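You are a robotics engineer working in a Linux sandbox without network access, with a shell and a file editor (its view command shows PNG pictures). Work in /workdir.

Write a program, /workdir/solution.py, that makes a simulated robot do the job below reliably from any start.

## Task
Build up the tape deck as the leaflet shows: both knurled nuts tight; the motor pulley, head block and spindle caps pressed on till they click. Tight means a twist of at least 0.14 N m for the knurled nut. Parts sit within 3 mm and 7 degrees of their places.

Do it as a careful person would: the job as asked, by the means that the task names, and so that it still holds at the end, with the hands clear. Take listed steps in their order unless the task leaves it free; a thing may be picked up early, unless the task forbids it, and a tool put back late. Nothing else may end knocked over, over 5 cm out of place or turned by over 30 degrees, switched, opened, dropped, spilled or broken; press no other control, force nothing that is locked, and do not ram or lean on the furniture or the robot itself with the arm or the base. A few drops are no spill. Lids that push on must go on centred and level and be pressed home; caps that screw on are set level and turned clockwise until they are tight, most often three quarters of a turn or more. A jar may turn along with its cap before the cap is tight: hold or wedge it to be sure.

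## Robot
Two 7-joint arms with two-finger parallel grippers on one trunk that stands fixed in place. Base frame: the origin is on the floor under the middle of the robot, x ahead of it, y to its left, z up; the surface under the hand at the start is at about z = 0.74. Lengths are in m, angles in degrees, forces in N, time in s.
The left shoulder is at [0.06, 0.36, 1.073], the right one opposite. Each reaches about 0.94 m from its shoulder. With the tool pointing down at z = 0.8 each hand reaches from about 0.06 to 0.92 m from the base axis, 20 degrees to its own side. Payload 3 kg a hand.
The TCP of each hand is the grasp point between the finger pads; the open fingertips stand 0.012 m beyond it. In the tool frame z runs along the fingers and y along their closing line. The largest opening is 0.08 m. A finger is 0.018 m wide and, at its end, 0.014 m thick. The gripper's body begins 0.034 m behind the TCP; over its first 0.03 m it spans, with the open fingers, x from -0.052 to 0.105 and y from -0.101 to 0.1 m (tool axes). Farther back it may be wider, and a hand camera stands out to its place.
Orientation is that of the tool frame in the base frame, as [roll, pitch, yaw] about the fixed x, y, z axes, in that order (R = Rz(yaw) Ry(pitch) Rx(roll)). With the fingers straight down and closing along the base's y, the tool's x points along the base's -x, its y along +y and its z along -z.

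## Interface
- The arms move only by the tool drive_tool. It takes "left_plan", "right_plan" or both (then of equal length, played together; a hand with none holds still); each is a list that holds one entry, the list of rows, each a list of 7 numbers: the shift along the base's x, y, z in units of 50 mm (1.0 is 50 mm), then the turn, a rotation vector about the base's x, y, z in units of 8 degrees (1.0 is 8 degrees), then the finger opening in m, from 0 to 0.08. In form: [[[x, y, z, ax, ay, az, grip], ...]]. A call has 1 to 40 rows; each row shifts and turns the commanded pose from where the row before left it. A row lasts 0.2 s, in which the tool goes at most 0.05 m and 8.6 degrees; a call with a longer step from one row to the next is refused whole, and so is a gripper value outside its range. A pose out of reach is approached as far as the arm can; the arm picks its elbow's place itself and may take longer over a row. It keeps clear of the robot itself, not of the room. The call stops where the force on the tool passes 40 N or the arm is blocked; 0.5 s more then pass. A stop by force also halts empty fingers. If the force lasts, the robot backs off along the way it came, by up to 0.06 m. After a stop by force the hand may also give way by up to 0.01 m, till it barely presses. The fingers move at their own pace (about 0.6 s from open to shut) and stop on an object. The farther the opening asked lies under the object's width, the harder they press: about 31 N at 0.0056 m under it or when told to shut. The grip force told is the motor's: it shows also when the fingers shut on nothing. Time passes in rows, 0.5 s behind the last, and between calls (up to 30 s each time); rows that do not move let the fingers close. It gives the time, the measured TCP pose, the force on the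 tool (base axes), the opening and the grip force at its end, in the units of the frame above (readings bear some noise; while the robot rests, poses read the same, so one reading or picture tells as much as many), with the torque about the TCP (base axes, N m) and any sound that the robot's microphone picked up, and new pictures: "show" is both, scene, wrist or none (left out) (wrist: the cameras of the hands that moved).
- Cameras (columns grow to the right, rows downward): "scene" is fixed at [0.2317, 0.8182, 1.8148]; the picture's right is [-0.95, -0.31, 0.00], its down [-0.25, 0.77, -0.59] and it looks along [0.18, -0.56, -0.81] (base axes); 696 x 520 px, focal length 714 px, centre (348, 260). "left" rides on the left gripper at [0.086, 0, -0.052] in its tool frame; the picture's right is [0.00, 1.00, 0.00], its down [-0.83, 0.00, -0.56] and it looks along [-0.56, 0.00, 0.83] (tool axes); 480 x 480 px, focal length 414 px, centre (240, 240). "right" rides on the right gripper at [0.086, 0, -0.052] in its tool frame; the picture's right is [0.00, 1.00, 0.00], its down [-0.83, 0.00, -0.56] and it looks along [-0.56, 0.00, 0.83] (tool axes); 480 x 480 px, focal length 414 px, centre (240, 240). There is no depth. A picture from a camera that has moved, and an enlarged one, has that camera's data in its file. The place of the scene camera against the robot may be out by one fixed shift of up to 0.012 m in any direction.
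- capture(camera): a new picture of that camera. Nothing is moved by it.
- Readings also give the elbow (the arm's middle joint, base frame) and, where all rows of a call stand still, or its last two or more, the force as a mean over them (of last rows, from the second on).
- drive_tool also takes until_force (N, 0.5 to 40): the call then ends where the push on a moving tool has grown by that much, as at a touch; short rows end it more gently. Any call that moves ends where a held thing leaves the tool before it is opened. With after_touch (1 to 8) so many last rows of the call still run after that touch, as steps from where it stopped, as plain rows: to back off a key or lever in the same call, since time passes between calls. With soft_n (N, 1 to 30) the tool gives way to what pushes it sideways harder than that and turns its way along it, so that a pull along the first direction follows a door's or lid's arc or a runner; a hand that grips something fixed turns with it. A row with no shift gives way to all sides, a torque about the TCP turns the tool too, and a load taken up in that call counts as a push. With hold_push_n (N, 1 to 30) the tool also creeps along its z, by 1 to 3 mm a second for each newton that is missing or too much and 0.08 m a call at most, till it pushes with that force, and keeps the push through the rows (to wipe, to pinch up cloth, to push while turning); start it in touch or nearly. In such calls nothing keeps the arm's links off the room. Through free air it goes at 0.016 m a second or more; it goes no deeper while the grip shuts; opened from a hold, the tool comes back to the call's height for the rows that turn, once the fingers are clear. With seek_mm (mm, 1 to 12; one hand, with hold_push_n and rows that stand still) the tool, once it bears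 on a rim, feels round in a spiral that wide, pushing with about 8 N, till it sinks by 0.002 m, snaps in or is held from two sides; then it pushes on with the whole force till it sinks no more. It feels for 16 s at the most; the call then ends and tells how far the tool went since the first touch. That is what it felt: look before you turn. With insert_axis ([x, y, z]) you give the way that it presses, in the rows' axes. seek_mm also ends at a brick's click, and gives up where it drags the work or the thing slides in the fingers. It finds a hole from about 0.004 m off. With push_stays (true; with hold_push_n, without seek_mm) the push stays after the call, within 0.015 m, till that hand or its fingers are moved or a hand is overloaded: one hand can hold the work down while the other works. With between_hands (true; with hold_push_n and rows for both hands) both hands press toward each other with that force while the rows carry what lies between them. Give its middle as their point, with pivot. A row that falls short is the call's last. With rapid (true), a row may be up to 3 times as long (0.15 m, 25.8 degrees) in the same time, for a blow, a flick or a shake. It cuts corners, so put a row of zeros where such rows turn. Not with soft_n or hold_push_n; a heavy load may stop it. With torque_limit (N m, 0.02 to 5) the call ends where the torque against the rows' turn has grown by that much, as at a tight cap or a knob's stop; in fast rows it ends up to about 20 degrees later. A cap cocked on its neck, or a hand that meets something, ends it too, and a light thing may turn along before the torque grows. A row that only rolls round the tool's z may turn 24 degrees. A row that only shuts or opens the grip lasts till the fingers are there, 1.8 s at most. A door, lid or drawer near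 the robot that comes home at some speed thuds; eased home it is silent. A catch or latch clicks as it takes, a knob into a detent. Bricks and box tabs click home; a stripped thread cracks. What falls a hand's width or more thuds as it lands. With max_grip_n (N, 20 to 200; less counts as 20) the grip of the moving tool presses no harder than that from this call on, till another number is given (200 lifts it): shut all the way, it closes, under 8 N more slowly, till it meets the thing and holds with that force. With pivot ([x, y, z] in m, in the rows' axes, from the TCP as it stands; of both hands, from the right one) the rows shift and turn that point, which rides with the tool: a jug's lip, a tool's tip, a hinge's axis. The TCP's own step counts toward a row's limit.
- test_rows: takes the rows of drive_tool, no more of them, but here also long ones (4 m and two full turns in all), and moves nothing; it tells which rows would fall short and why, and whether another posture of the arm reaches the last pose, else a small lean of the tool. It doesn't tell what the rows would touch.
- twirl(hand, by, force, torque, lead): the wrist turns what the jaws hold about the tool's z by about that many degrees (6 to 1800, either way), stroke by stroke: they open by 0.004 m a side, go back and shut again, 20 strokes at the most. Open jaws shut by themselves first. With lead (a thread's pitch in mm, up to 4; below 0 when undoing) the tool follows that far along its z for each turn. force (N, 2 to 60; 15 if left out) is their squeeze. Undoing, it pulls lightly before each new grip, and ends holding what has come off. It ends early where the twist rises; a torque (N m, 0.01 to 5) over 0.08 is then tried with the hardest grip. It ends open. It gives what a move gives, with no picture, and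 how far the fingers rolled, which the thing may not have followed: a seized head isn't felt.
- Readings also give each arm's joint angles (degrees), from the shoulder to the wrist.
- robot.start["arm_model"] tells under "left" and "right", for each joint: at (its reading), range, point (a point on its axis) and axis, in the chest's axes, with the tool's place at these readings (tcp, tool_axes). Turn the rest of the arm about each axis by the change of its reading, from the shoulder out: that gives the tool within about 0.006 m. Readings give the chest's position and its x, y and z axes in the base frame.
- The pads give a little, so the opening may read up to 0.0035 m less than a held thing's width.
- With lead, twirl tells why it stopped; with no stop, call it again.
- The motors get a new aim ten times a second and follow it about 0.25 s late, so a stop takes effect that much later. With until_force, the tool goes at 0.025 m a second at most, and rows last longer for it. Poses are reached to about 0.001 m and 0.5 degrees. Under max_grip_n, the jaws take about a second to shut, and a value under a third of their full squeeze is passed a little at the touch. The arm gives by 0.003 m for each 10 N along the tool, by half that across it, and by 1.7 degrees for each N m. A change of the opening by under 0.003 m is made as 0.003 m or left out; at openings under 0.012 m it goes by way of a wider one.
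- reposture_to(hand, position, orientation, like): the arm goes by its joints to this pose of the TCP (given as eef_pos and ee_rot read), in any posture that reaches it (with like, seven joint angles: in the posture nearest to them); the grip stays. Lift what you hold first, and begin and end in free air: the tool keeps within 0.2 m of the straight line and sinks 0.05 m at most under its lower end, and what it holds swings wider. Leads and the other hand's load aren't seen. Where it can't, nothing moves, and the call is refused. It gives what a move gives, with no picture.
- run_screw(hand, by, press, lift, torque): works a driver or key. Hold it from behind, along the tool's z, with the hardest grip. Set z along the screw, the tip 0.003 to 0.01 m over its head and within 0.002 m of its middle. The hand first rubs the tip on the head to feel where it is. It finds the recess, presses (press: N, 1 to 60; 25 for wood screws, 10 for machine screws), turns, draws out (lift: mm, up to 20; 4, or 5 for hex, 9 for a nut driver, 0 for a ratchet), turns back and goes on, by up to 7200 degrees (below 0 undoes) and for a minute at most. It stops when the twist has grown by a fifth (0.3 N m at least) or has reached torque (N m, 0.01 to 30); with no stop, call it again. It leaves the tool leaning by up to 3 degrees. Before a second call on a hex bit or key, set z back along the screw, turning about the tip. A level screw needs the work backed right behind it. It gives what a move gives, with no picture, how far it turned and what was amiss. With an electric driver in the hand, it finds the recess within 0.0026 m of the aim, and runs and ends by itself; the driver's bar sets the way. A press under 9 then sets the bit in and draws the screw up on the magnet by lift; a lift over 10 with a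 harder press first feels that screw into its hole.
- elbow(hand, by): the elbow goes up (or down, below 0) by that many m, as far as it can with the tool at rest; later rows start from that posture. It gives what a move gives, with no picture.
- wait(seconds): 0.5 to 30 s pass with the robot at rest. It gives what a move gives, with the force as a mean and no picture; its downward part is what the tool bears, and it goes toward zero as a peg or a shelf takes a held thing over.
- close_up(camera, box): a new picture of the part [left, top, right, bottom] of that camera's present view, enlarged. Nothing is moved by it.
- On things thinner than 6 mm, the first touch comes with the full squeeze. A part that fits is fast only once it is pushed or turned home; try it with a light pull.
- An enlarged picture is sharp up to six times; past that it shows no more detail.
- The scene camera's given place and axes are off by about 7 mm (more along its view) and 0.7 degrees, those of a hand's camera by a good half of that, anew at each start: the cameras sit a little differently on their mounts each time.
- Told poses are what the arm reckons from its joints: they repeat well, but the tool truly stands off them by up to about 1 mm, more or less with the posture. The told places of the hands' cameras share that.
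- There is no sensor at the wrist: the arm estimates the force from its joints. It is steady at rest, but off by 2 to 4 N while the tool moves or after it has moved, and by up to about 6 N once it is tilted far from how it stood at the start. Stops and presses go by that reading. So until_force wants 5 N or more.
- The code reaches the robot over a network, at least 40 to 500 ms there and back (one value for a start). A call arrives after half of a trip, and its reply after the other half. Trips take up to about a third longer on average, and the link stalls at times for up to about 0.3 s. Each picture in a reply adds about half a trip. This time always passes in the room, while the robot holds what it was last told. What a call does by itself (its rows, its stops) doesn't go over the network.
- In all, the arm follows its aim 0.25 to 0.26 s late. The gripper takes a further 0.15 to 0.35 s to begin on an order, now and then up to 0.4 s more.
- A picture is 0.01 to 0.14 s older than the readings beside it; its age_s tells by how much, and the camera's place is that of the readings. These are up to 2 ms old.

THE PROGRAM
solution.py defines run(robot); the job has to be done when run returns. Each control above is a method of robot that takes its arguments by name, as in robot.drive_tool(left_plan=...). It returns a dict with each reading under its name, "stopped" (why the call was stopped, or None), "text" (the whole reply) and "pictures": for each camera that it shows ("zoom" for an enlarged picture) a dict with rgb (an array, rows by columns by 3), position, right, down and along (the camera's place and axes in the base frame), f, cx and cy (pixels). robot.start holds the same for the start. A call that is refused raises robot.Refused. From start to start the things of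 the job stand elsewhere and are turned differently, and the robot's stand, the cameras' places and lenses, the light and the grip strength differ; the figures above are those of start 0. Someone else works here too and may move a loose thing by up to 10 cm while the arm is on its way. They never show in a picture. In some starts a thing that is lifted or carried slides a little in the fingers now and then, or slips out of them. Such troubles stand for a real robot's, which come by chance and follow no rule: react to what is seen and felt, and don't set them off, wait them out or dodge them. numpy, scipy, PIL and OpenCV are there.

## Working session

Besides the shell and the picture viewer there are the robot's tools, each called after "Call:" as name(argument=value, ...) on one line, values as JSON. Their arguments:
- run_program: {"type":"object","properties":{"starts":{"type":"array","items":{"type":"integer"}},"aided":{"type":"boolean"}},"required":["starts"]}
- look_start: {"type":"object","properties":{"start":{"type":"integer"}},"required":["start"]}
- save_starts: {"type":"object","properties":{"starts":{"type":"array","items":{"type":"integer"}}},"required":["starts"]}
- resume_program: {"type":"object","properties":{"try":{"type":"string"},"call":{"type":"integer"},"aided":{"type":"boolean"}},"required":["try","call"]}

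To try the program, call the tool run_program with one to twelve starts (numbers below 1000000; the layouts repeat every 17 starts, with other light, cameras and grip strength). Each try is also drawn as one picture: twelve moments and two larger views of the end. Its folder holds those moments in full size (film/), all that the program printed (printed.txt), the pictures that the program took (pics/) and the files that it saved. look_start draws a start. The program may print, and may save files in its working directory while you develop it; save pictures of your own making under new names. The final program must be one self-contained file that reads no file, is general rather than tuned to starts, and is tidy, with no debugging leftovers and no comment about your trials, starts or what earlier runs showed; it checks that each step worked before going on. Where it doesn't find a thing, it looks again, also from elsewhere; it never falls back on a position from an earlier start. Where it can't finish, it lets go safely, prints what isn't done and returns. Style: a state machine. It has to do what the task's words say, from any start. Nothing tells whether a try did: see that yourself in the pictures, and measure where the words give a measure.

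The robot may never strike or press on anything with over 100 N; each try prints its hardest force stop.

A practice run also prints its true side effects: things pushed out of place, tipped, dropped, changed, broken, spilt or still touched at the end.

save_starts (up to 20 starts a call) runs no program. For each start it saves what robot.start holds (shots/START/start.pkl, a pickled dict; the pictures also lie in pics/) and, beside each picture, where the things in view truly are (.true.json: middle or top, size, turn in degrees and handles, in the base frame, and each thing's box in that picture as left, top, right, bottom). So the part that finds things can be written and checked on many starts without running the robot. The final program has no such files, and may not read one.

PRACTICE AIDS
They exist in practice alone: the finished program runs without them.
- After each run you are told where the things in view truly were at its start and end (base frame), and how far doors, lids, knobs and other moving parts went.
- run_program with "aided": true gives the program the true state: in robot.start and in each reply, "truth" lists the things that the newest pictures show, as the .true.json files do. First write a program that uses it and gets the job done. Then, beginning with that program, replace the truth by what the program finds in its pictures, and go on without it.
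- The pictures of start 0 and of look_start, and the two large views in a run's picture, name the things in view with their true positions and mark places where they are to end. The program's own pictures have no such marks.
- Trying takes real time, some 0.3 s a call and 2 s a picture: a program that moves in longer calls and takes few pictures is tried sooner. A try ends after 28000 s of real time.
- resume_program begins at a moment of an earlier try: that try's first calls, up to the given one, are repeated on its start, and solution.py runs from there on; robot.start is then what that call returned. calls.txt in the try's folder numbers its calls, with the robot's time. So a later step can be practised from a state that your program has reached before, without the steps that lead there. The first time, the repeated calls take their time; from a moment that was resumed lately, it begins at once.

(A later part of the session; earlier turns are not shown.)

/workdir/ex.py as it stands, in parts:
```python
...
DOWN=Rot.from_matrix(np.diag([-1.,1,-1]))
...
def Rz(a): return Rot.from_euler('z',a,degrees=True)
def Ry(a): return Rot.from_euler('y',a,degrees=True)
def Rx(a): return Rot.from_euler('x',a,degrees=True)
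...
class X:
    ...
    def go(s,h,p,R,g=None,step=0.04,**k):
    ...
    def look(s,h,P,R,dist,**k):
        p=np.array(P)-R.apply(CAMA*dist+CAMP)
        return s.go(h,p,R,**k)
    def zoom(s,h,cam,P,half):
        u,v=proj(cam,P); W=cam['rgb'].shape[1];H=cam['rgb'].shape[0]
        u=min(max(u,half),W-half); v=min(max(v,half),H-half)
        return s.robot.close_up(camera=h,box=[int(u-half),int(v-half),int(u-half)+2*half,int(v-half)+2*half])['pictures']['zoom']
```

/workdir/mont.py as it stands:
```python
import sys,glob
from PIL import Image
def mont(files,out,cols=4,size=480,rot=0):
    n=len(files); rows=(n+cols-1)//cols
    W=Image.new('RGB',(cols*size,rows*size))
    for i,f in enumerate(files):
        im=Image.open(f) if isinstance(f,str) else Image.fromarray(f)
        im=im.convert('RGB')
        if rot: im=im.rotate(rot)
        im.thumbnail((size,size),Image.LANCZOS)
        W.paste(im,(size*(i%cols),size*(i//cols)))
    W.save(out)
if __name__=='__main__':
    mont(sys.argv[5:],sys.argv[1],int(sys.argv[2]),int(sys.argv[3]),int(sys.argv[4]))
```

View /workdir/v/a.png

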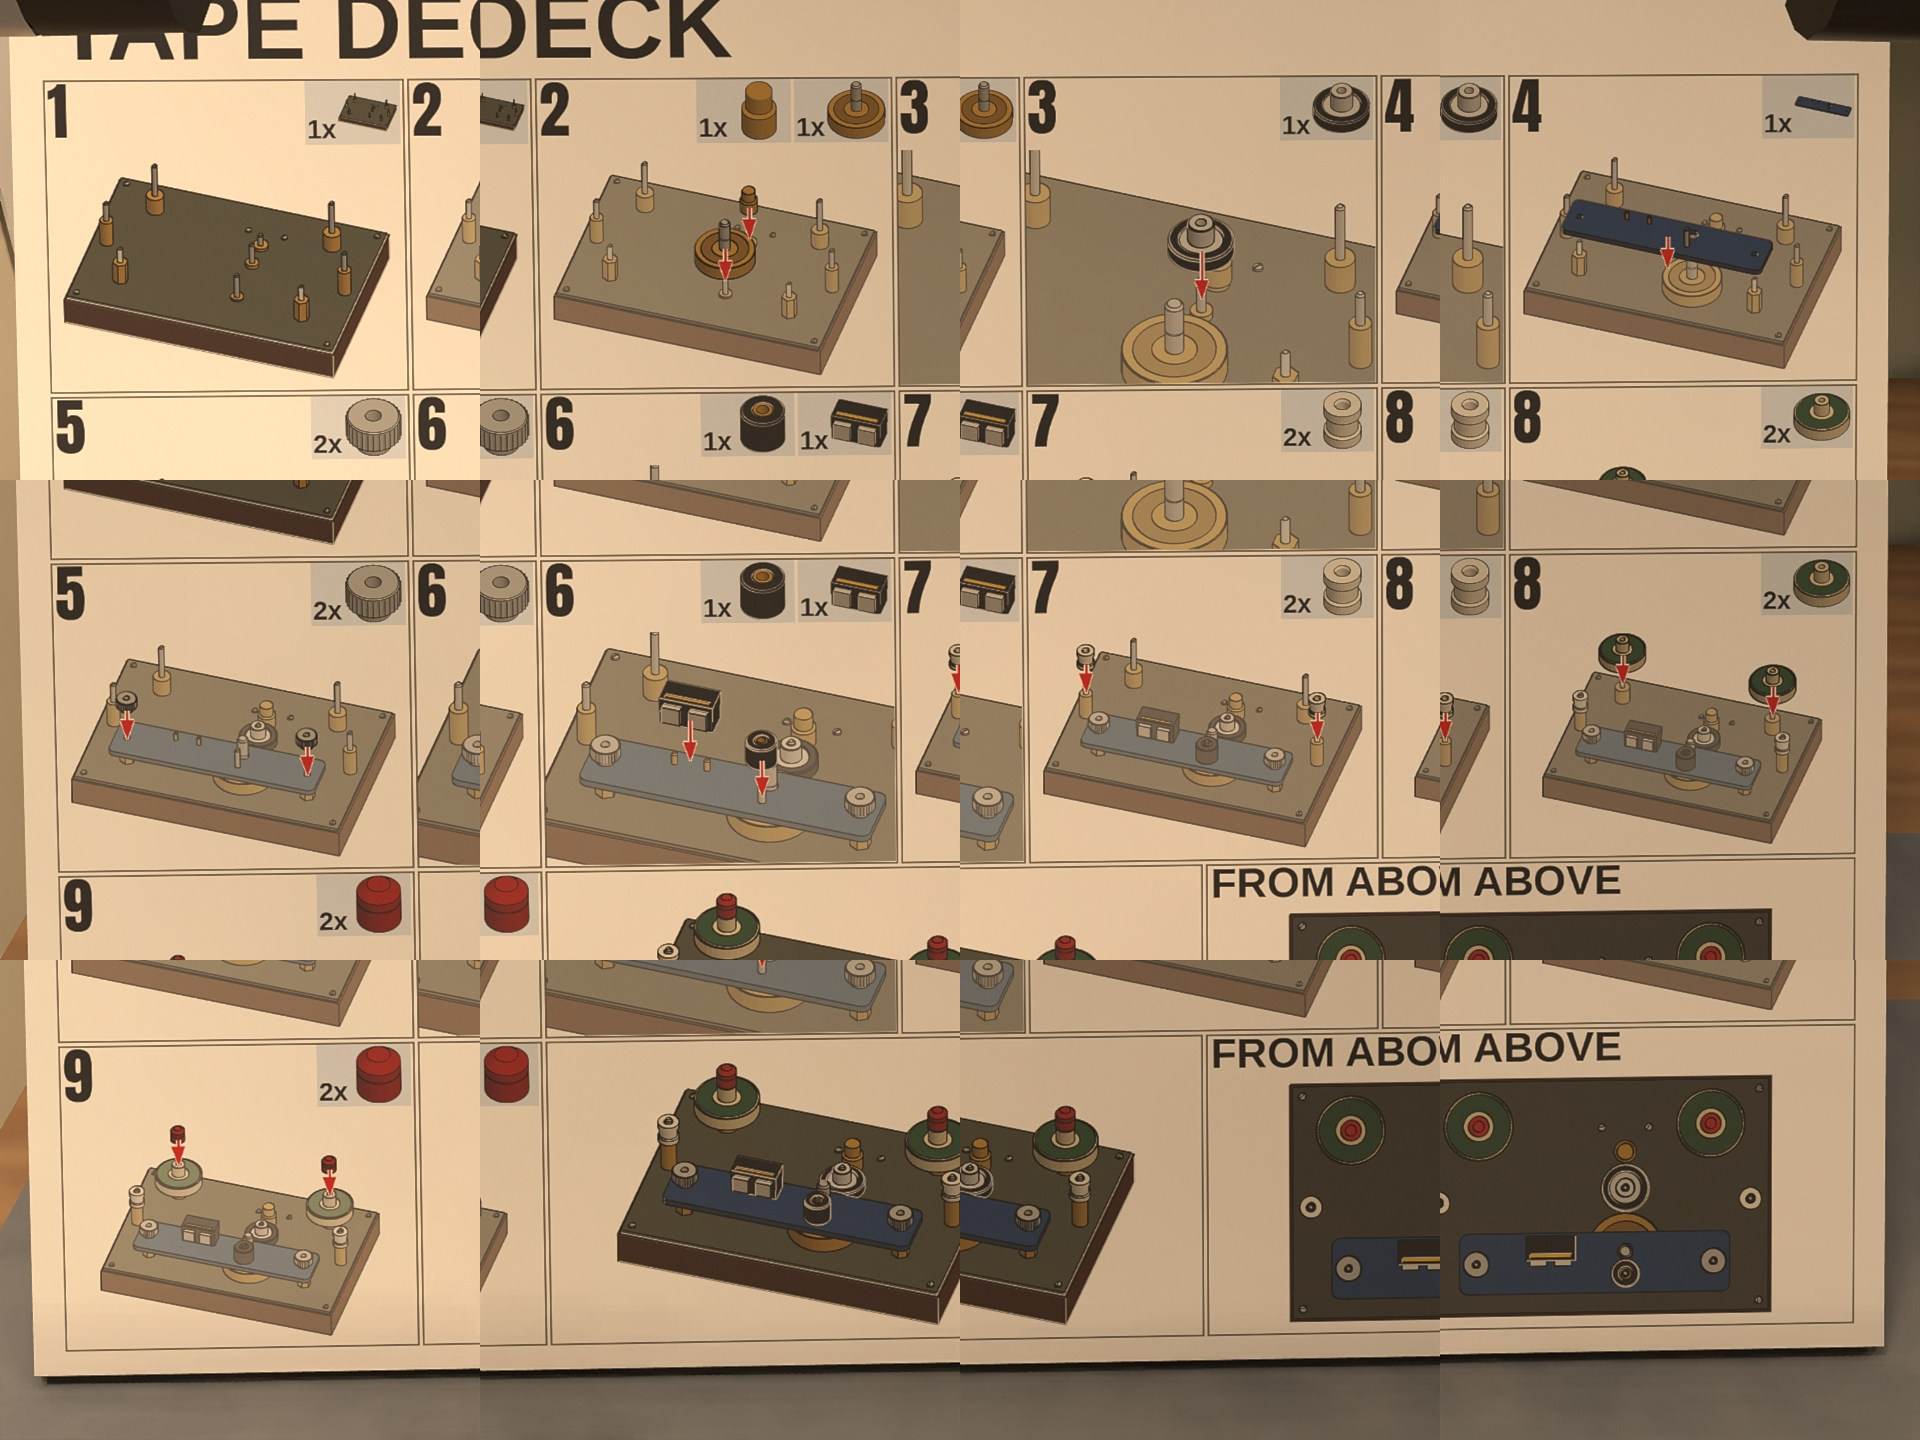

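```bash
cd /workdir; pip list 2>/dev/null | head -40; which gcc g++ cc clang
cat > solution.py <<'E'
import sys; sys.path.insert(0,'/workdir')
from ex import *
def run(robot):
    x=X(robot); D=[]
    x.go('right',[0.35,-0.55,1.1],DOWN)
    C=np.array([0.466,-0.032,0.785])
    for yaw,tilt,dist in ((0,25,0.33),(0,0,0.3),(-70,0,0.3),(-70,-15,0.3),(70,5,0.3),(-140,10,0.3)):
        r=x.look('left',C,Rz(yaw)*Ry(tilt)*DOWN,dist,show='wrist')
        print(r['left_eef_pos'],r['left_ee_rot'],r['left_joint angles'])
        c=r['pictures']['left']
        tiles=[robot.close_up(camera='left',box=[i*160,j*160,i*160+160,j*160+160])['pictures']['zoom'] for j in range(3) for i in range(3)]
        big=np.vstack([np.hstack([t['rgb'] for t in tiles[3*j:3*j+3]]) for j in range(3)])
        cam=dict(tiles[0]); cam['rgb']=big
        D.append(dict(cam=cam,small=c,pos=r['left_eef_pos'],rot=r['left_ee_rot'],q=r['left_joint angles']))
    print(r['truth'][:3])
    pickle.dump(D,open('deck.pkl','wb'))
E
```

```text
which: no gcc in (/usr/local/sbin:/usr/local/bin:/usr/sbin:/usr/bin:/sbin:/bin)
which: no g++ in (/usr/local/sbin:/usr/local/bin:/usr/sbin:/usr/bin:/sbin:/bin)
which: no cc in (/usr/local/sbin:/usr/local/bin:/usr/sbin:/usr/bin:/sbin:/bin)
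which: no clang in (/usr/local/sbin:/usr/local/bin:/usr/sbin:/usr/bin:/sbin:/bin)
```

Call:
run_program(starts=[16], aided=true)

```text
start 16: the program ran to its end; ended at 39 s after 61 calls; force stops 0; side effects: none; picture: runs/004_start16/film.png
truly, at the start (base frame, m): tape deck middle [0.466, -0.032, 0.785], turned -91.0 degrees; brass flywheel middle [0.3, -0.228, 0.773], turned -120.0 degrees; idler wheel middle [0.323, -0.362, 0.758], turned -154.0 degrees; reel table middle [0.463, -0.258, 0.763], turned 175.0 degrees; guide roller middle [0.559, -0.293, 0.759], turned 98.0 degrees; reel table middle [0.4, -0.361, 0.761], turned -177.0 degrees; guide roller middle [0.261, -0.301, 0.747], turned -99.0 degrees; head plate middle [0.43, 0.266, 0.775], turned 5.0 degrees; pinch roller middle [0.291, 0.218, 0.759], turned -79.0 degrees; motor pulley middle [0.56, -0.226, 0.758], turned 101.0 degrees; spindle cap middle [0.465, -0.348, 0.758], turned 19.0 degrees; spindle cap middle [0.637, -0.312, 0.747], turned -87.0 degrees; head block middle [0.47, 0.141, 0.758], turned -52.0 degrees; knurled nut middle [0.349, 0.204, 0.757], turned 125.0 degrees; knurled nut middle [0.56, 0.262, 0.757], turned -39.0 degrees; tape deck leaflet middle [0.721, 0.087, 0.873], turned -89.0 degrees
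truly, at the end (base frame, m): tape deck middle [0.466, -0.032, 0.785], turned -91.0 degrees; brass flywheel middle [0.3, -0.228, 0.773], turned -120.0 degrees; idler wheel middle [0.323, -0.362, 0.758], turned -154.0 degrees; reel table middle [0.463, -0.258, 0.763], turned 175.0 degrees; guide roller middle [0.559, -0.293, 0.759], turned 98.0 degrees; reel table middle [0.4, -0.361, 0.761], turned -177.0 degrees; guide roller middle [0.261, -0.301, 0.747], turned -99.0 degrees; head plate middle [0.43, 0.266, 0.775], turned 5.0 degrees; pinch roller middle [0.291, 0.218, 0.759], turned -79.0 degrees; motor pulley middle [0.56, -0.226, 0.758], turned 101.0 degrees; spindle cap middle [0.465, -0.348, 0.758], turned 19.0 degrees; spindle cap middle [0.637, -0.312, 0.747], turned -87.0 degrees; head block middle [0.47, 0.141, 0.758], turned -52.0 degrees; knurled nut middle [0.349, 0.204, 0.757], turned 125.0 degrees; knurled nut middle [0.56, 0.262, 0.757], turned -39.0 degrees; wheel board middle [0.44, -0.27, 0.748], turned -90.0 degrees
[0.4689, -0.0324, 1.0279] [-179.9, -25.0, -179.9] [27.4, 17.3, 12.5, 100.8, 12.3, 81.9, 36.2]
[0.3838, -0.0315, 0.9816] [-179.8, 0.0, 179.7] [34.2, -0.1, 16.2, 133.0, 0.2, 46.9, 50.0]
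[0.4375, 0.0452, 0.9796] [179.7, 0.1, 110.2] [29.5, -2.6, 10.4, 136.3, 0.4, 46.0, -30.2]
[0.4216, 0.0906, 0.9526] [179.7, 14.9, 109.8] [31.3, -9.5, 5.3, 153.0, 21.0, 25.3, -51.8]
[0.4445, -0.0943, 0.9881] [-179.9, -4.9, -109.7] [32.9, 12.5, 16.5, 116.5, 0.9, 49.1, 118.8]
[0.4627, -0.064, 0.9891] [-178.0, -6.3, -63.3] [117.7, 87.2, -102.9, 115.6, 86.4, 95.7, 118.6]
[{'name': 'tape deck', 'centre': [0.466, -0.032, 0.785], 'size': [0.256, 0.172, 0.09], 'yaw': -91.0, 'tilt': 0, 'foot_top_z': [0.74, 0.83]}, {'name': 'brass flywheel', 'centre': [0.3, -0.228, 0.773], 'size': [0.055, 0.055, 0.046], 'yaw': -120.0, 'tilt': 0, 'foot_top_z': [0.75, 0.796]}, {'name': 'idler wheel', 'centre': [0.323, -0.362, 0.758], 'size': [0.034, 0.034, 0.02], 'yaw': -154.0, 'tilt': 33, 'foot_top_z': [0.737, 0.778]}]
```

```bash
cd /workdir; python3 -c "
import pickle
from PIL import Image
D=pickle.load(open('runs/004_start16/deck.pkl','rb'))
for i,d in enumerate(D): Image.fromarray(d['cam']['rgb']).save(f'v/deck{i}.png')
"; python3 -c "
import pkgutil; print([m.name for m in pkgutil.iter_modules() if 'site-packages' in str(m.module_finder)])"; python3 --version; lscpu | grep -E "Model name|MHz|Flags" | cut -c1-200
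```

```text
['OpenGL', 'PIL', 'absl', 'etils', 'fsspec', 'glfw', 'importlib_resources', 'mujoco', 'numpy', 'scipy', 'typing_extensions', 'zipp']
Python 3.13.15bash: lscpu: command not found
```

View /workdir/v/deck1.png

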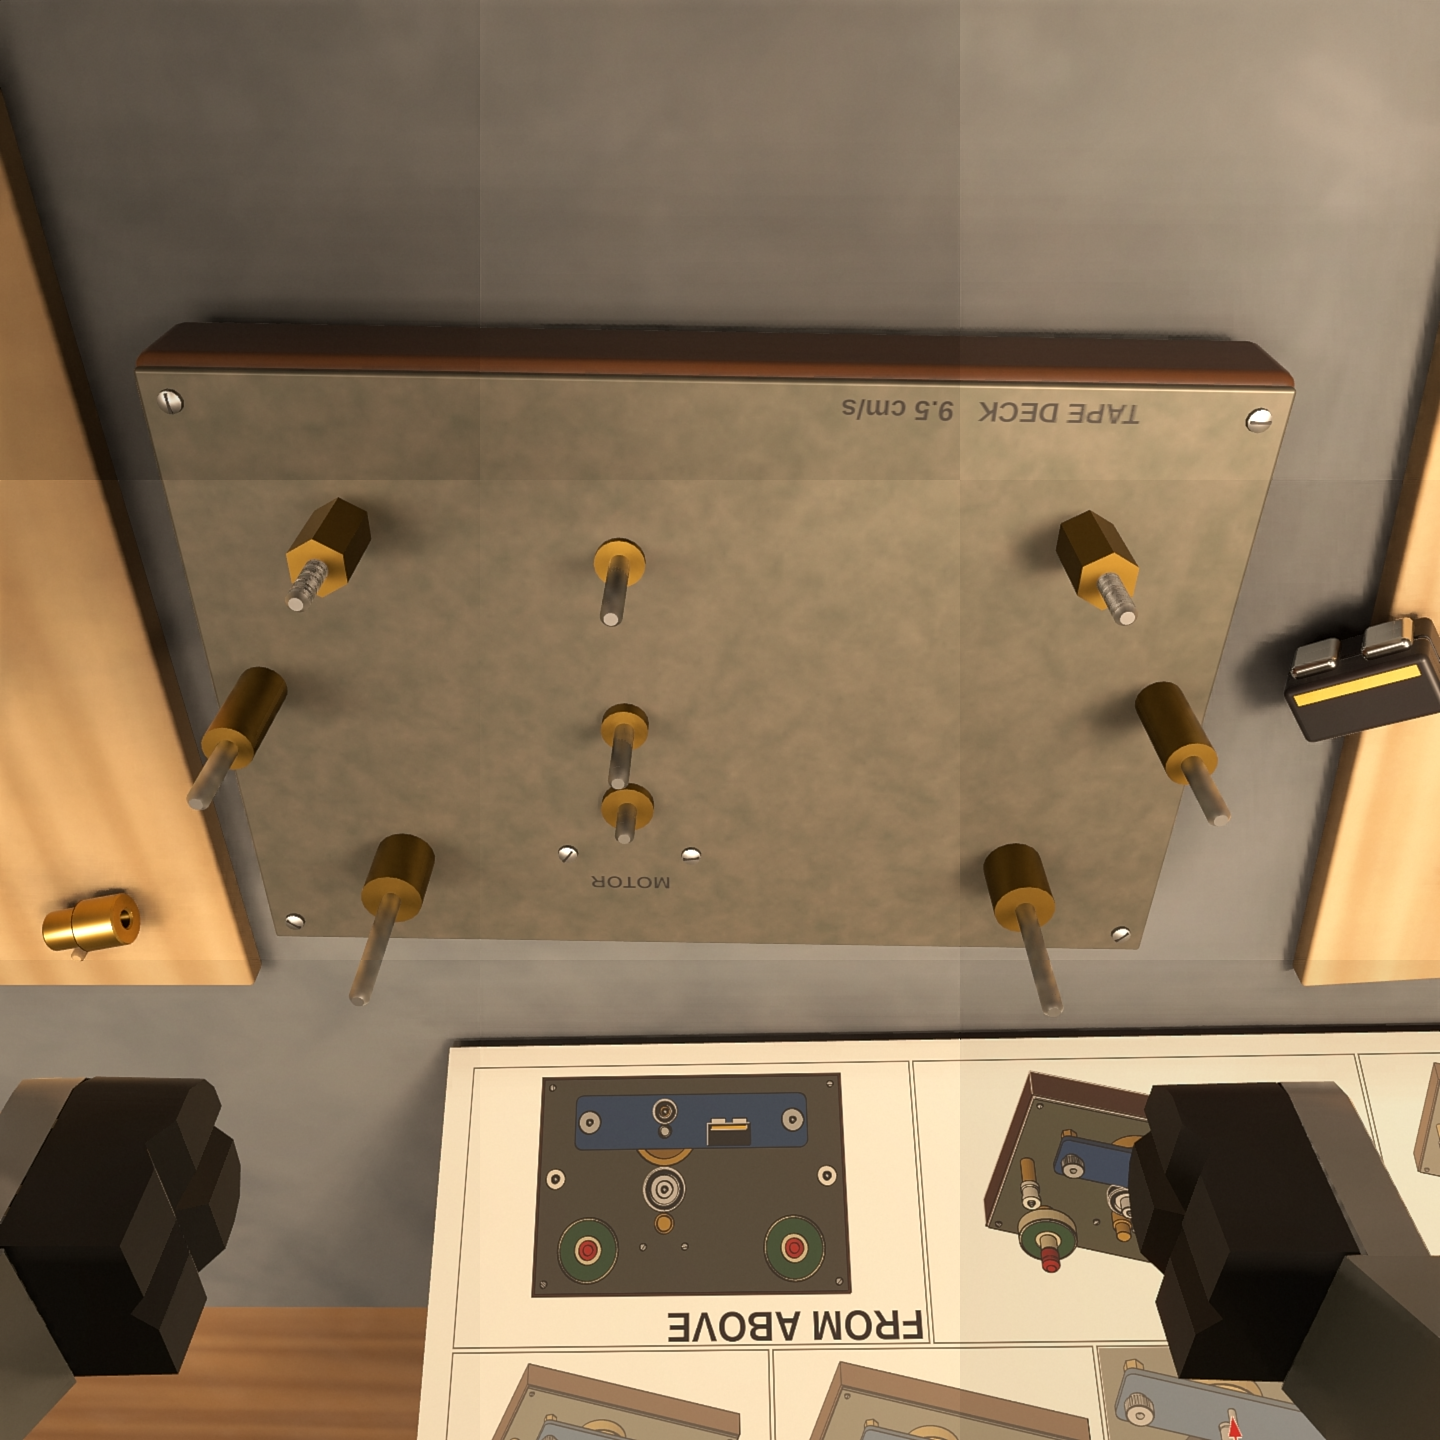

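```bash
cd /workdir; cat > solution.py <<'E'
import sys; sys.path.insert(0,'/workdir')
from ex import *
def run(robot):
    x=X(robot); D=[]
    def snap(h,P,half,tag):
        c=x.r['pictures'][h]
        z=x.zoom(h,c,P,half) if half else c
        D.append(dict(tag=tag,cam=z,r={k:v for k,v in x.r.items() if k!='pictures'}))
    # right hand as the subject
    x.go('left',[0.4,0.4,1.1],DOWN)
    P=np.array([0.42,-0.08,1.1])
    r=x.go('right',P,DOWN,show='wrist')
    for b in ([0,340,120,460],[360,340,480,460]):
        D.append(dict(tag='own',cam=robot.close_up(camera='right',box=b)['pictures']['zoom'],r=None))
    # left camera looking along -y, level
    R=Rz(-90)*Ry(-55.8)*DOWN
    r=x.look('left',P+[0,0,0.06],R,0.42,show='wrist'); print(r['left_eef_pos'],r['left_ee_rot'],r['left_joint angles'])
    snap('left',P,0,'side'); snap('left',P+[0.03,0,0.06],100,'side')
    r=x.look('left',P,R,0.30,show='wrist'); print(r['left_eef_pos'],r['left_ee_rot'],r['left_joint angles'])
    snap('left',P+[0,0.04,0],40,'side')
    for a in (-30,-90):
        x.go('right',P,Rz(a)*DOWN)
        x.r=robot.capture(camera='left')
        snap('left',P+Rz(a).apply([0,-0.04,0]),40,f'a{a}')
    x.go('right',P,Rz(-90)*DOWN,g=0.0)
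    x.r=robot.capture(camera='left'); snap('left',P,40,'shut')
    r=x.go('right',P,Rz(-90)*DOWN,g=0.0,show='wrist'); snap('right',P,80,'shut')
    r=x.go('right',P,Rz(-90)*DOWN,g=0.08)
    r=x.look('left',P+[0,0,0.06],R,0.42,show='wrist');snap('left',P+[0,0,0.06],120,'front')
    pickle.dump(D,open('hand.pkl','wb'))
E
```

```text
(no output)
```

Call:
run_program(starts=[13], aided=true)

```text
start 13: the program crashed; ended at 14 s after 11 calls; force stops 0; side effects: none; picture: runs/005_start13/film.png
truly, at the start (base frame, m): tape deck middle [0.661, 0.187, 0.785], turned -90.0 degrees; brass flywheel middle [0.581, -0.013, 0.773], turned -67.0 degrees; idler wheel middle [0.665, -0.04, 0.76], turned -5.0 degrees; reel table middle [0.492, -0.096, 0.763], turned -60.0 degrees; guide roller middle [0.635, -0.088, 0.759], turned 176.0 degrees; reel table middle [0.729, 0.008, 0.763], turned 131.0 degrees; guide roller middle [0.62, -0.156, 0.747], turned 95.0 degrees; head plate middle [0.618, 0.465, 0.775], turned 5.0 degrees; pinch roller middle [0.757, 0.373, 0.759], turned -73.0 degrees; motor pulley middle [0.568, -0.076, 0.758], turned -118.0 degrees; spindle cap middle [0.768, -0.112, 0.758], turned 110.0 degrees; spindle cap middle [0.77, -0.056, 0.758], turned 151.0 degrees; head block middle [0.642, 0.377, 0.76], turned -89.0 degrees; knurled nut middle [0.745, 0.415, 0.757], turned -49.0 degrees; knurled nut middle [0.573, 0.342, 0.757], turned -62.0 degrees; wheel board middle [0.616, -0.049, 0.748], turned -89.0 degrees
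truly, at the end (base frame, m): tape deck middle [0.661, 0.187, 0.785], turned -90.0 degrees; brass flywheel middle [0.581, -0.013, 0.773], turned -67.0 degrees; idler wheel middle [0.665, -0.04, 0.76], turned -5.0 degrees; reel table middle [0.492, -0.096, 0.763], turned -60.0 degrees; guide roller middle [0.635, -0.088, 0.759], turned 176.0 degrees; reel table middle [0.729, 0.008, 0.763], turned 131.0 degrees; guide roller middle [0.62, -0.156, 0.747], turned 95.0 degrees; head plate middle [0.618, 0.465, 0.775], turned 5.0 degrees; pinch roller middle [0.757, 0.373, 0.759], turned -73.0 degrees; motor pulley middle [0.568, -0.076, 0.758], turned -118.0 degrees; spindle cap middle [0.768, -0.112, 0.758], turned 110.0 degrees; spindle cap middle [0.77, -0.056, 0.758], turned 151.0 degrees; head block middle [0.642, 0.377, 0.76], turned -89.0 degrees; knurled nut middle [0.745, 0.415, 0.757], turned -49.0 degrees; knurled nut middle [0.573, 0.342, 0.757], turned -62.0 degrees; wheel board middle [0.616, -0.049, 0.748], turned -89.0 degrees
[0.4192, 0.2485, 1.202] [179.9, 55.7, 90.2] [46.6, -50.9, -41.2, 146.2, 25.8, 63.0, -85.6]
[0.4194, 0.1284, 1.1415] [-179.5, 55.9, 90.3] [60.5, -41.7, -38.3, 152.3, 38.7, 42.7, -90.3]
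Traceback (most recent call last):
  File "solution.py", line 22, in run
    x.go('right',P,Rz(a)*DOWN)
    ~~~~^^^^^^^^^^^^^^^^^^^^^^
  File "/workdir/ex.py", line 16, in go
    p0,R0=pose(s.r,h)
          ~~~~^^^^^^^
  File "/workdir/ex.py", line 4, in pose
    def pose(r,h): return np.array(r[h+'_eef_pos']), Rot.from_euler('xyz',r[h+'_ee_rot'],degrees=True)
                                   ~^^^^^^^^^^^^^^
KeyError: 'right_eef_pos'
```

```bash
cd /workdir; sed -i "s/x.r=robot.capture(camera='left')/x.r['pictures']=robot.capture(camera='left')['pictures']/" solution.py; grep -n capture solution.py
```

```text
23:        x.r['pictures']=robot.capture(camera='left')['pictures']
26:    x.r['pictures']=robot.capture(camera='left')['pictures']; snap('left',P,40,'shut')
```

Call:
run_program(starts=[13], aided=true)

```text
start 13: the program ran to its end; ended at 21 s after 22 calls; force stops 0; side effects: none; picture: runs/006_start13/film.png
truly, at the start (base frame, m): tape deck middle [0.661, 0.187, 0.785], turned -90.0 degrees; brass flywheel middle [0.581, -0.013, 0.773], turned -67.0 degrees; idler wheel middle [0.665, -0.04, 0.76], turned -5.0 degrees; reel table middle [0.492, -0.096, 0.763], turned -60.0 degrees; guide roller middle [0.635, -0.088, 0.759], turned 176.0 degrees; reel table middle [0.729, 0.008, 0.763], turned 131.0 degrees; guide roller middle [0.62, -0.156, 0.747], turned 95.0 degrees; head plate middle [0.618, 0.465, 0.775], turned 5.0 degrees; pinch roller middle [0.757, 0.373, 0.759], turned -73.0 degrees; motor pulley middle [0.568, -0.076, 0.758], turned -118.0 degrees; spindle cap middle [0.768, -0.112, 0.758], turned 110.0 degrees; spindle cap middle [0.77, -0.056, 0.758], turned 151.0 degrees; head block middle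 [0.642, 0.377, 0.76], turned -89.0 degrees; knurled nut middle [0.745, 0.415, 0.757], turned -49.0 degrees; knurled nut middle [0.573, 0.342, 0.757], turned -62.0 degrees; wheel board middle [0.616, -0.049, 0.748], turned -89.0 degrees
truly, at the end (base frame, m): tape deck middle [0.661, 0.187, 0.785], turned -90.0 degrees; brass flywheel middle [0.581, -0.013, 0.773], turned -67.0 degrees; idler wheel middle [0.665, -0.04, 0.76], turned -5.0 degrees; reel table middle [0.492, -0.096, 0.763], turned -60.0 degrees; guide roller middle [0.635, -0.088, 0.759], turned 176.0 degrees; reel table middle [0.729, 0.008, 0.763], turned 131.0 degrees; guide roller middle [0.62, -0.156, 0.747], turned 95.0 degrees; head plate middle [0.618, 0.465, 0.775], turned 5.0 degrees; pinch roller middle [0.757, 0.373, 0.759], turned -73.0 degrees; motor pulley middle [0.568, -0.076, 0.758], turned -118.0 degrees; spindle cap middle [0.768, -0.112, 0.758], turned 110.0 degrees; spindle cap middle [0.77, -0.056, 0.758], turned 151.0 degrees; head block middle [0.642, 0.377, 0.76], turned -89.0 degrees; knurled nut middle [0.745, 0.415, 0.757], turned -49.0 degrees; knurled nut middle [0.573, 0.342, 0.757], turned -62.0 degrees; wheel board middle [0.616, -0.049, 0.748], turned -89.0 degrees
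[0.4194, 0.2484, 1.2022] [-180.0, 55.7, 90.0] [47.0, -50.8, -41.4, 146.0, 25.6, 63.2, -85.6]
[0.42, 0.1291, 1.1415] [-179.7, 55.7, 90.3] [60.5, -41.8, -38.4, 152.3, 38.3, 42.5, -90.0]
```

```bash
cd /workdir; python3 -c "
import pickle,numpy as np
from mont import mont
D=pickle.load(open('runs/006_start13/hand.pkl','rb'))
ims=[(255*(d['cam']['rgb']/255.)**0.6).astype(np.uint8) for d in D]
print([d['tag'] for d in D])
mont([ims[i] for i in (0,1,3,4,5,6,7,8,9)],'v/a.png',3)
"
```

```text
['own', 'own', 'side', 'side', 'side', 'a-30', 'a-90', 'shut', 'shut', 'front']
```

View /workdir/v/a.png

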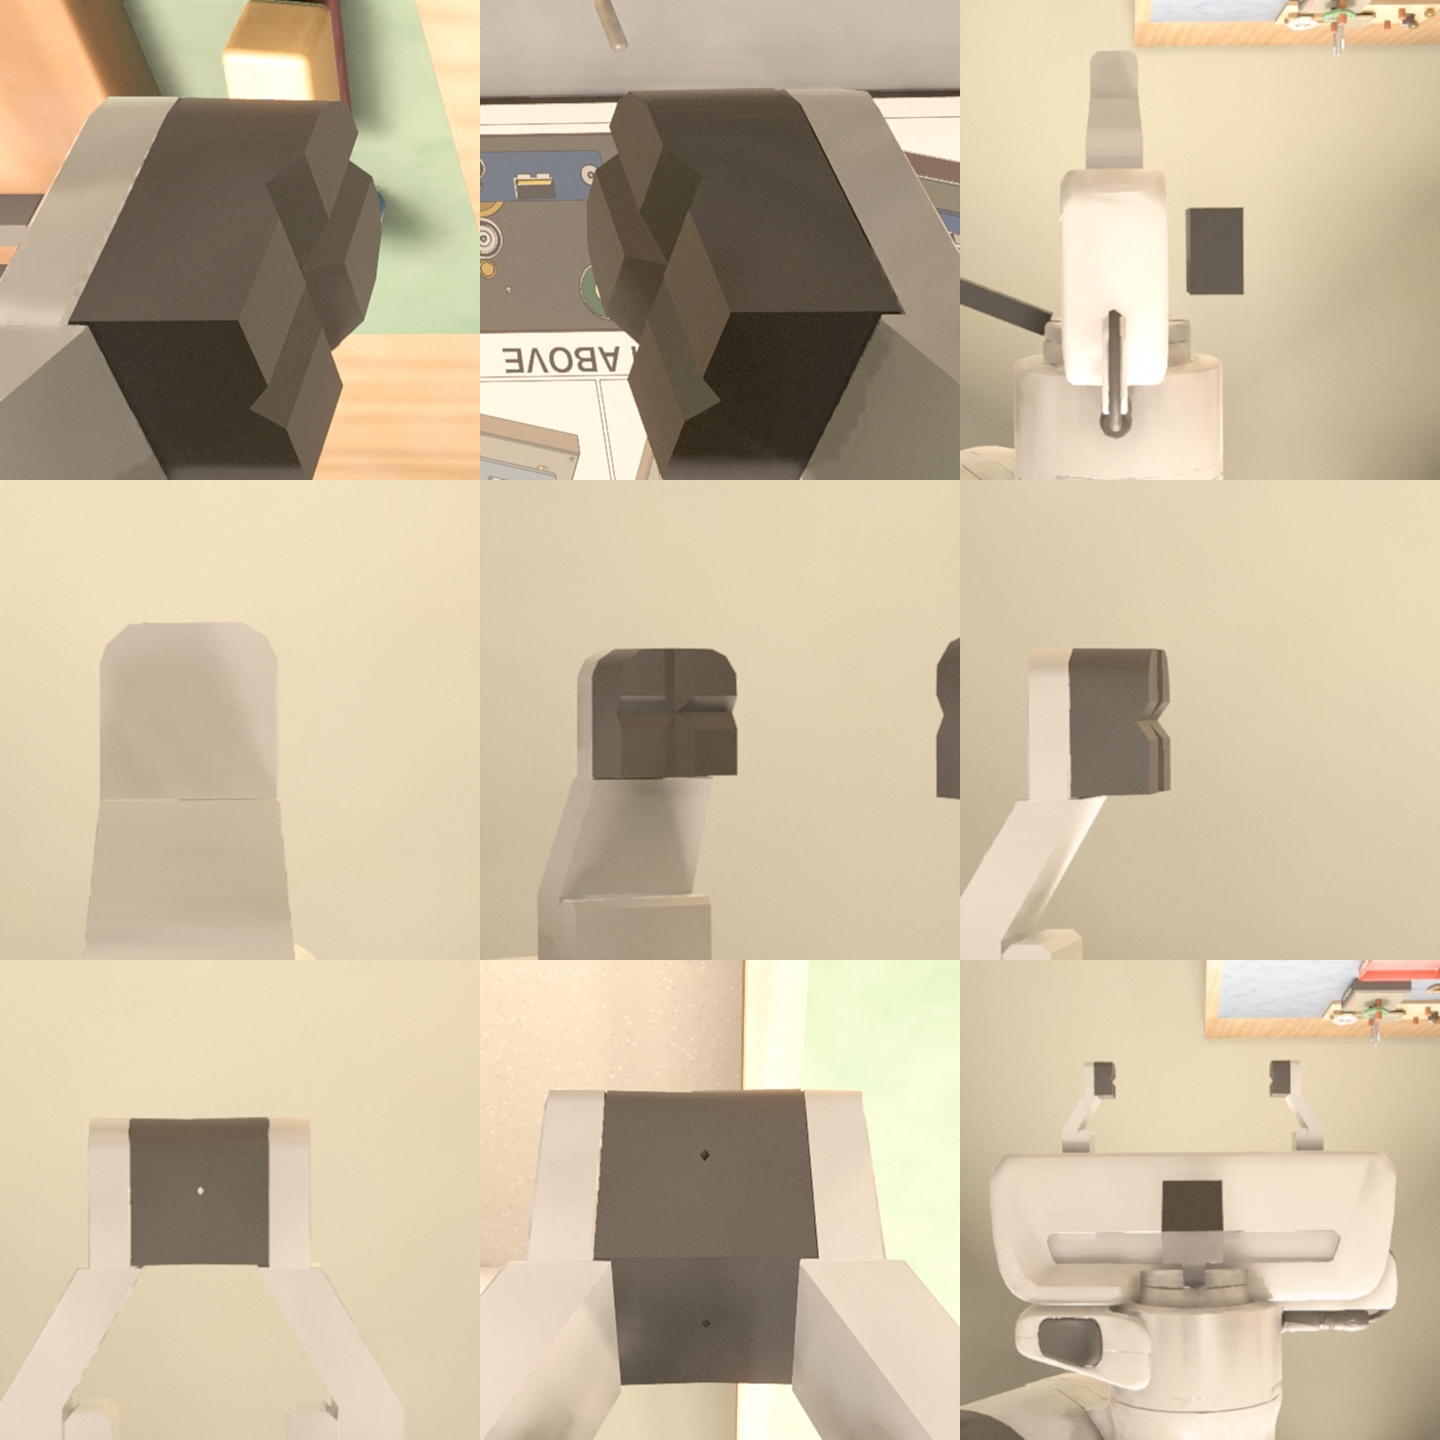

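```bash
cd /workdir
cat > solution.py <<'E'
import sys; sys.path.insert(0,'/workdir')
from ex import *
np.set_printoptions(precision=4,suppress=True,linewidth=200)
def run(robot):
    x=X(robot); D=[]
    T=robot.start['truth']
    def snap(h,P,half,tag):
        c=robot.capture(camera=h)['pictures'][h] if h not in x.r['pictures'] else x.r['pictures'][h]
        z=x.zoom(h,c,P,half) if half else c
        D.append(dict(tag=tag,cam=z,r={k:v for k,v in x.r.items() if k not in('pictures','truth')}))
    print(robot.test_rows(right_plan=[[[1,0,0,0,0,0,0.08]]*10]))
    P=np.array([0.5,-0.15,0.9])
    for i in range(4):
        r=x.go('right',P,DOWN); print(r['time'],r['right_eef_pos'],r['right_ee_rot'],r['right_ft_force'])
    for d in (0.0003,0.0003,0.0003,-0.0003,-0.0003,-0.0003,0,0):
        r=x.r=robot.drive_tool(right_plan=[[[d/0.05,d/0.05,0,0,0,0,0.08]]]); print(d,r['time'],r['right_eef_pos'],r['right_ee_rot'],r['right_ft_force'])
    R=Rz(-90)*Ry(-55.8)*DOWN
    S=np.array([0.45,-0.1,1.05])
    x.look('left',S,R,0.26)
    done=set()
    for t in T:
        n=t['name']
        if n in done or t['tilt'] or n not in('brass flywheel','idler wheel','reel table','guide roller','spindle cap'): continue
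        done.add(n)
        c=np.array(t['centre']); top=t['foot_top_z'][1]
        g=np.array([c[0],c[1],top-0.008+0.012]); 
        if n=='brass flywheel': g[2]-=0.006
        x.go('right',g+[0,0,0.06],DOWN,g=0.04); x.go('right',g+[0,0,0.05],DOWN)
        x.go('right',g,DOWN,step=0.01); x.go('right',g,DOWN)
        r=x.go('right',g,DOWN,g=0.0); print(n,r['right_eef_pos'],r['right_grip_width'],r['right_grasp_force'],r['right_ft_force'])
        x.go('right',g+[0,0,0.08],DOWN)
        r=x.go('right',S+[0,0,top-c[2]+0.004],Rz(-80)*DOWN,show='wrist'); print(r['right_grip_width'],r['right_ft_force'])
        half=max(40,int(t['size'][0]*0.6*414/0.26))
        snap('left',S,half,n+' side'); snap('right',S,min(200,int(half*2.2)),n+' own')
        r=x.go('right',S+[0,-0.005,top-c[2]+0.004],Rx(35)*Rz(-80)*DOWN)
        snap('left',S+[0,0.004,0],half,n+' under')
        x.go('right',g+[0,0,0.08],DOWN); x.go('right',g+[0,0,0.01],DOWN)
        r=x.go('right',g-[0,0,0.003],DOWN,step=0.005,until_force=6); print(r['right_eef_pos'],r['right_ft_force'])
        x.go('right',r['right_eef_pos'],DOWN,g=0.04); x.go('right',g+[0,0,0.08],DOWN)
    print(r['text'])
    pickle.dump(D,open('parts.pkl','wb'))
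E
```

```text
(no output)
```

Call:
run_program(starts=[6], aided=true)

```text
start 6: the program ran to its end; ended at 115 s after 104 calls; force stops 0; side effects: none; picture: runs/007_start6/film.png
truly, at the start (base frame, m): tape deck middle [0.511, 0.041, 0.785], turned -97.0 degrees; brass flywheel middle [0.41, -0.148, 0.773], turned -179.0 degrees; idler wheel middle [0.474, -0.262, 0.76], turned 22.0 degrees; reel table middle [0.384, -0.299, 0.763], turned 111.0 degrees; guide roller middle [0.628, -0.197, 0.759], turned 35.0 degrees; reel table middle [0.564, -0.152, 0.763], turned -117.0 degrees; guide roller middle [0.473, -0.203, 0.759], turned -172.0 degrees; head plate middle [0.476, 0.327, 0.775], turned 0.0 degrees; pinch roller middle [0.564, 0.23, 0.759], turned -122.0 degrees; motor pulley middle [0.508, -0.314, 0.748], turned -91.0 degrees; spindle cap middle [0.626, -0.145, 0.758], turned 98.0 degrees; spindle cap middle [0.608, -0.294, 0.758], turned 12.0 degrees; head block middle [0.616, 0.262, 0.76], turned -64.0 degrees; knurled nut middle [0.486, 0.223, 0.757], turned 21.0 degrees; knurled nut middle [0.433, 0.222, 0.757], turned -155.0 degrees; putty tin middle [0.57, -0.475, 0.757], turned -100.0 degrees
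truly, at the end (base frame, m): tape deck middle [0.511, 0.041, 0.785], turned -97.0 degrees; brass flywheel middle [0.411, -0.148, 0.773], turned -176.0 degrees; idler wheel middle [0.475, -0.261, 0.76], turned 11.0 degrees; reel table middle [0.384, -0.299, 0.763], turned 111.0 degrees; guide roller middle [0.627, -0.196, 0.759], turned 45.0 degrees; reel table middle [0.564, -0.152, 0.763], turned -117.0 degrees; guide roller middle [0.473, -0.203, 0.759], turned -172.0 degrees; head plate middle [0.476, 0.327, 0.775], turned 0.0 degrees; pinch roller middle [0.564, 0.23, 0.759], turned -122.0 degrees; motor pulley middle [0.508, -0.314, 0.748], turned -91.0 degrees; spindle cap middle [0.626, -0.145, 0.758], turned 96.0 degrees; spindle cap middle [0.608, -0.294, 0.758], turned 12.0 degrees; head block middle [0.616, 0.262, 0.76], turned -64.0 degrees; knurled nut middle [0.486, 0.223, 0.757], turned 21.0 degrees; knurled nut middle [0.433, 0.222, 0.757], turned -155.0 degrees; wheel board middle [0.49, -0.22, 0.748], turned -90.0 degrees
0.1, 180.0] [-1.0, -0.3, -0.1]
brass flywheel [0.4097, -0.1479, 0.794] 0.0095 39.1 [-1.1, -2.1, 0.7]
0.0095 [-1.8, -0.5, -2.4]
stopped stopped in row 3 (right hand): the force on the tool changed by as much as was asked; the commanded pose now lies on the row's line, as far along as the tool got
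[0.4105, -0.1484, 0.7946] [-2.5, 0.0, -1.5]
idler wheel [0.4738, -0.2629, 0.7743] 0.013 39.6 [-1.3, -0.5, 0.5]
0.0128 [-2.2, -1.2, 0.5]
stopped stopped in row 3 (right hand): the force on the tool changed by as much as was asked; the commanded pose now lies on the row's line, as far along as the tool got
[0.4734, -0.261, 0.7742] [-0.9, -1.7, -0.6]
reel table [0.3842, -0.2991, 0.7799] 0.013 38.9 [-2.9, -1.8, 0.0]
0.013 [-1.6, 0.4, 0.8]
stopped stopped in row 3 (right hand): the force on the tool changed by as much as was asked; the commanded pose now lies on the row's line, as far along as the tool got
[0.3836, -0.2989, 0.7798] [-2.5, -0.4, 1.5]
guide roller [0.6285, -0.1968, 0.7727] 0.0142 38.8 [-1.1, -3.1, 0.4]
0.0142 [-1.3, -2.4, -0.9]
stopped stopped in row 3 (right hand): the force on the tool changed by as much as was asked; the commanded pose now lies on the row's line, as far along as the tool got
[0.627, -0.1972, 0.7723] [-1.9, 0.6, 1.1]
spindle cap [0.6259, -0.1447, 0.7695] 0.0137 39.3 [-1.1, -1.3, -0.3]
0.0137 [-0.5, -0.8, -0.4]
stopped stopped in row 3 (right hand): the force on the tool changed by as much as was asked; the commanded pose now lies on the row's line, as far along as the tool got
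[0.6258, -0.1448, 0.7694] [-4.1, -1.0, -0.3]
time: 112.7
left_eef_pos: [0.4496, 0.0689, 1.0922]
left_ee_rot: [179.9, 55.8, 89.8]
left_ft_force: [-1.5, 0.2, 2.6]
left_ft_torque: [0.57, 0.06, -0.01]
left_grip_width: 0.0799
left_grasp_force: 0.0
left_joint angles: [42.5, -19.0, -16.7, 145.0, 67.6, 47.6, -110.9]
left_elbow: [0.0552, 0.3961, 1.398]
right_eef_pos: [0.6258, -0.1448, 0.7694]
right_ee_rot: [-179.7, 0.2, 179.7]
right_ft_force: [-4.1, -1.0, -0.3]
right_ft_torque: [0.17, -0.48, -0.06]
right_grip_width: 0.0137
right_grasp_force: 38.7
right_joint angles: [45.1, 41.3, -23.6, 112.0, 28.6, 32.5, 2.6]
right_elbow: [0.2711, -0.1949, 1.2609]
right joints allow a turn about the tool's z of: [130.0, -260.0]
chest position: [-0.0001, -0.0, 1.0729]
chest axes: [[1.0, 0.0, 0.0], [0.0, 1.0, 0.0], [0.0, 0.0, 1.0]]
stopped in row 3 (right hand): the force on the tool changed by as much as was asked; the commanded pose now lies on the row's line, as far along as the tool got
```

```bash
cd /workdir; head -14 runs/007_start6/printed.txt; python3 -c "
import pickle,numpy as np
from mont import mont
D=pickle.load(open('runs/007_start6/parts.pkl','rb'))
ims=[d['cam']['rgb'][::-1,::-1] for d in D]
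mont([ims[3*i+k] for k in (0,2,1) for i in range(5)],'v/a.png',5,384)
"
```

```text
{'stopped': None, 'text': 'right hand would fall short: row 8, 9, 10 (row 8: the arm is stretched; short by 0.043 m and 0.0 degrees; no clear posture reaches the last pose from here)', 'right hand would fall short': 'row 8, 9, 10 (row 8: the arm is stretched; short by 0.043 m and 0.0 degrees; no clear posture reaches the last pose from here)', 'truth': [{'name': 'tape deck', 'centre': [0.511, 0.041, 0.785], 'size': [0.256, 0.172, 0.09], 'yaw': -97.0, 'tilt': 0, 'foot_top_z': [0.74, 0.83]}, {'name': 'brass flywheel', 'centre': [0.41, -0.148, 0.773], 'size': [0.055, 0.055, 0.046], 'yaw': -179.0, 'tilt': 0, 'foot_top_z': [0.75, 0.796]}, {'name': 'idler wheel', 'centre': [0.474, -0.262, 0.76], 'size': [0.034, 0.034, 0.02], 'yaw': 22.0, 'tilt': 0, 'foot_top_z': [0.75, 0.77]}, {'name': 'reel table', 'centre': [0.384, -0.299, 0.763], 'size': [0.049, 0.049, 0.026], 'yaw': 111.0, 'tilt': 0, 'foot_top_z': [0.75, 0.776]}, {'name': 'guide roller', 'centre': [0.628, -0.197, 0.759], 'size': [0.015, 0.015, 0.018], 'yaw': 35.0, 'tilt': 0, 'foot_top_z': [0.75, 0.768]}, {'name': 'reel table', 'centre': [0.564, -0.152, 0.763], 'size': [0.049, 0.049, 0.026], 'yaw': -117.0, 'tilt': 0, 'foot_top_z': [0.75, 0.776]}, {'name': 'guide roller', 'centre': [0.473, -0.203, 0.759], 'size': [0.015, 0.015, 0.018], 'yaw': -172.0, 'tilt': 0, 'foot_top_z': [0.75, 0.768]}, {'name': 'head plate', 'centre': [0.476, 0.327, 0.775], 'size': [0.196, 0.044, 0.026], 'yaw': 0.0, 'tilt': 0, 'foot_top_z': [0.762, 0.788]}, {'name': 'pinch roller', 'centre': [0.564, 0.23, 0.759], 'size': [0.02, 0.02, 0.018], 'yaw': -122.0, 'tilt': 0, 'foot_top_z': [0.75, 0.768]}, {'name': 'motor pulley', 'centre': [0.508, -0.314, 0.748], 'size': [0.016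, 0.016, 0.024], 'yaw': -91.0, 'tilt': 88, 'foot_top_z': [0.736, 0.76]}, {'name': 'spindle cap', 'centre': [0.626, -0.145, 0.758], 'size': [0.015, 0.015, 0.016], 'yaw': 98.0, 'tilt': 0, 'foot_top_z': [0.75, 0.766]}, {'name': 'spindle cap', 'centre': [0.608, -0.294, 0.758], 'size': [0.015, 0.015, 0.016], 'yaw': 12.0, 'tilt': 0, 'foot_top_z': [0.75, 0.766]}, {'name': 'head block', 'centre': [0.616, 0.262, 0.76], 'size': [0.036, 0.022, 0.021], 'yaw': -64.0, 'tilt': 0, 'foot_top_z': [0.75, 0.771]}, {'name': 'knurled nut', 'centre': [0.486, 0.223, 0.757], 'size': [0.018, 0.018, 0.014], 'yaw': 21.0, 'tilt': 0, 'foot_top_z': [0.75, 0.764]}, {'name': 'knurled nut', 'centre': [0.433, 0.222, 0.757], 'size': [0.018, 0.018, 0.014], 'yaw': -155.0, 'tilt': 0, 'foot_top_z': [0.75, 0.764]}, {'name': 'putty tin', 'centre': [0.57, -0.475, 0.757], 'size': [0.04, 0.04, 0.034], 'yaw': -100.0, 'tilt': 0, 'foot_top_z': [0.74, 0.774]}], 'pictures': {}}
2.2 [0.4996, -0.149, 0.9005] [-179.9, -0.1, 180.0] [-0.2, -1.5, -0.5]
3.0 [0.5, -0.1511, 0.8994] [-180.0, -0.1, 180.0] [-0.2, -1.3, -0.8]
3.7 [0.5004, -0.15, 0.9006] [-179.9, -0.1, 180.0] [-0.9, -1.1, -0.6]
4.5 [0.4998, -0.1497, 0.8999] [179.6, 0.2, 180.0] [-0.5, -1.2, -0.6]
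0.0003 5.3 [0.4998, -0.1498, 0.8999] [179.6, 0.1, 180.0] [-0.5, -1.1, -0.6]
0.0003 6.1 [0.5004, -0.1487, 0.8997] [179.6, 0.1, 180.0] [-0.2, -0.8, -0.5]
0.0003 6.8 [0.5004, -0.1488, 0.8997] [179.6, 0.1, 180.0] [-0.2, -0.8, -0.4]
-0.0003 7.6 [0.5004, -0.1488, 0.8997] [179.6, 0.1, 180.0] [-0.2, -0.8, -0.4]
-0.0003 8.4 [0.4998, -0.1497, 0.8998] [179.6, 0.2, 180.0] [-0.9, -0.3, 0.0]
-0.0003 9.2 [0.4998, -0.1497, 0.8998] [179.6, 0.1, 180.0] [-0.9, -0.3, -0.1]
0 9.9 [0.4998, -0.1497, 0.8998] [179.6, 0.1, 180.0] [-1.0, -0.3, 0.0]
0 10.7 [0.4998, -0.1497, 0.8998] [179.6, 0.1, 180.0] [-1.0, -0.3, -0.1]
brass flywheel [0.4097, -0.1479, 0.794] 0.0095 39.1 [-1.1, -2.1, 0.7]
```

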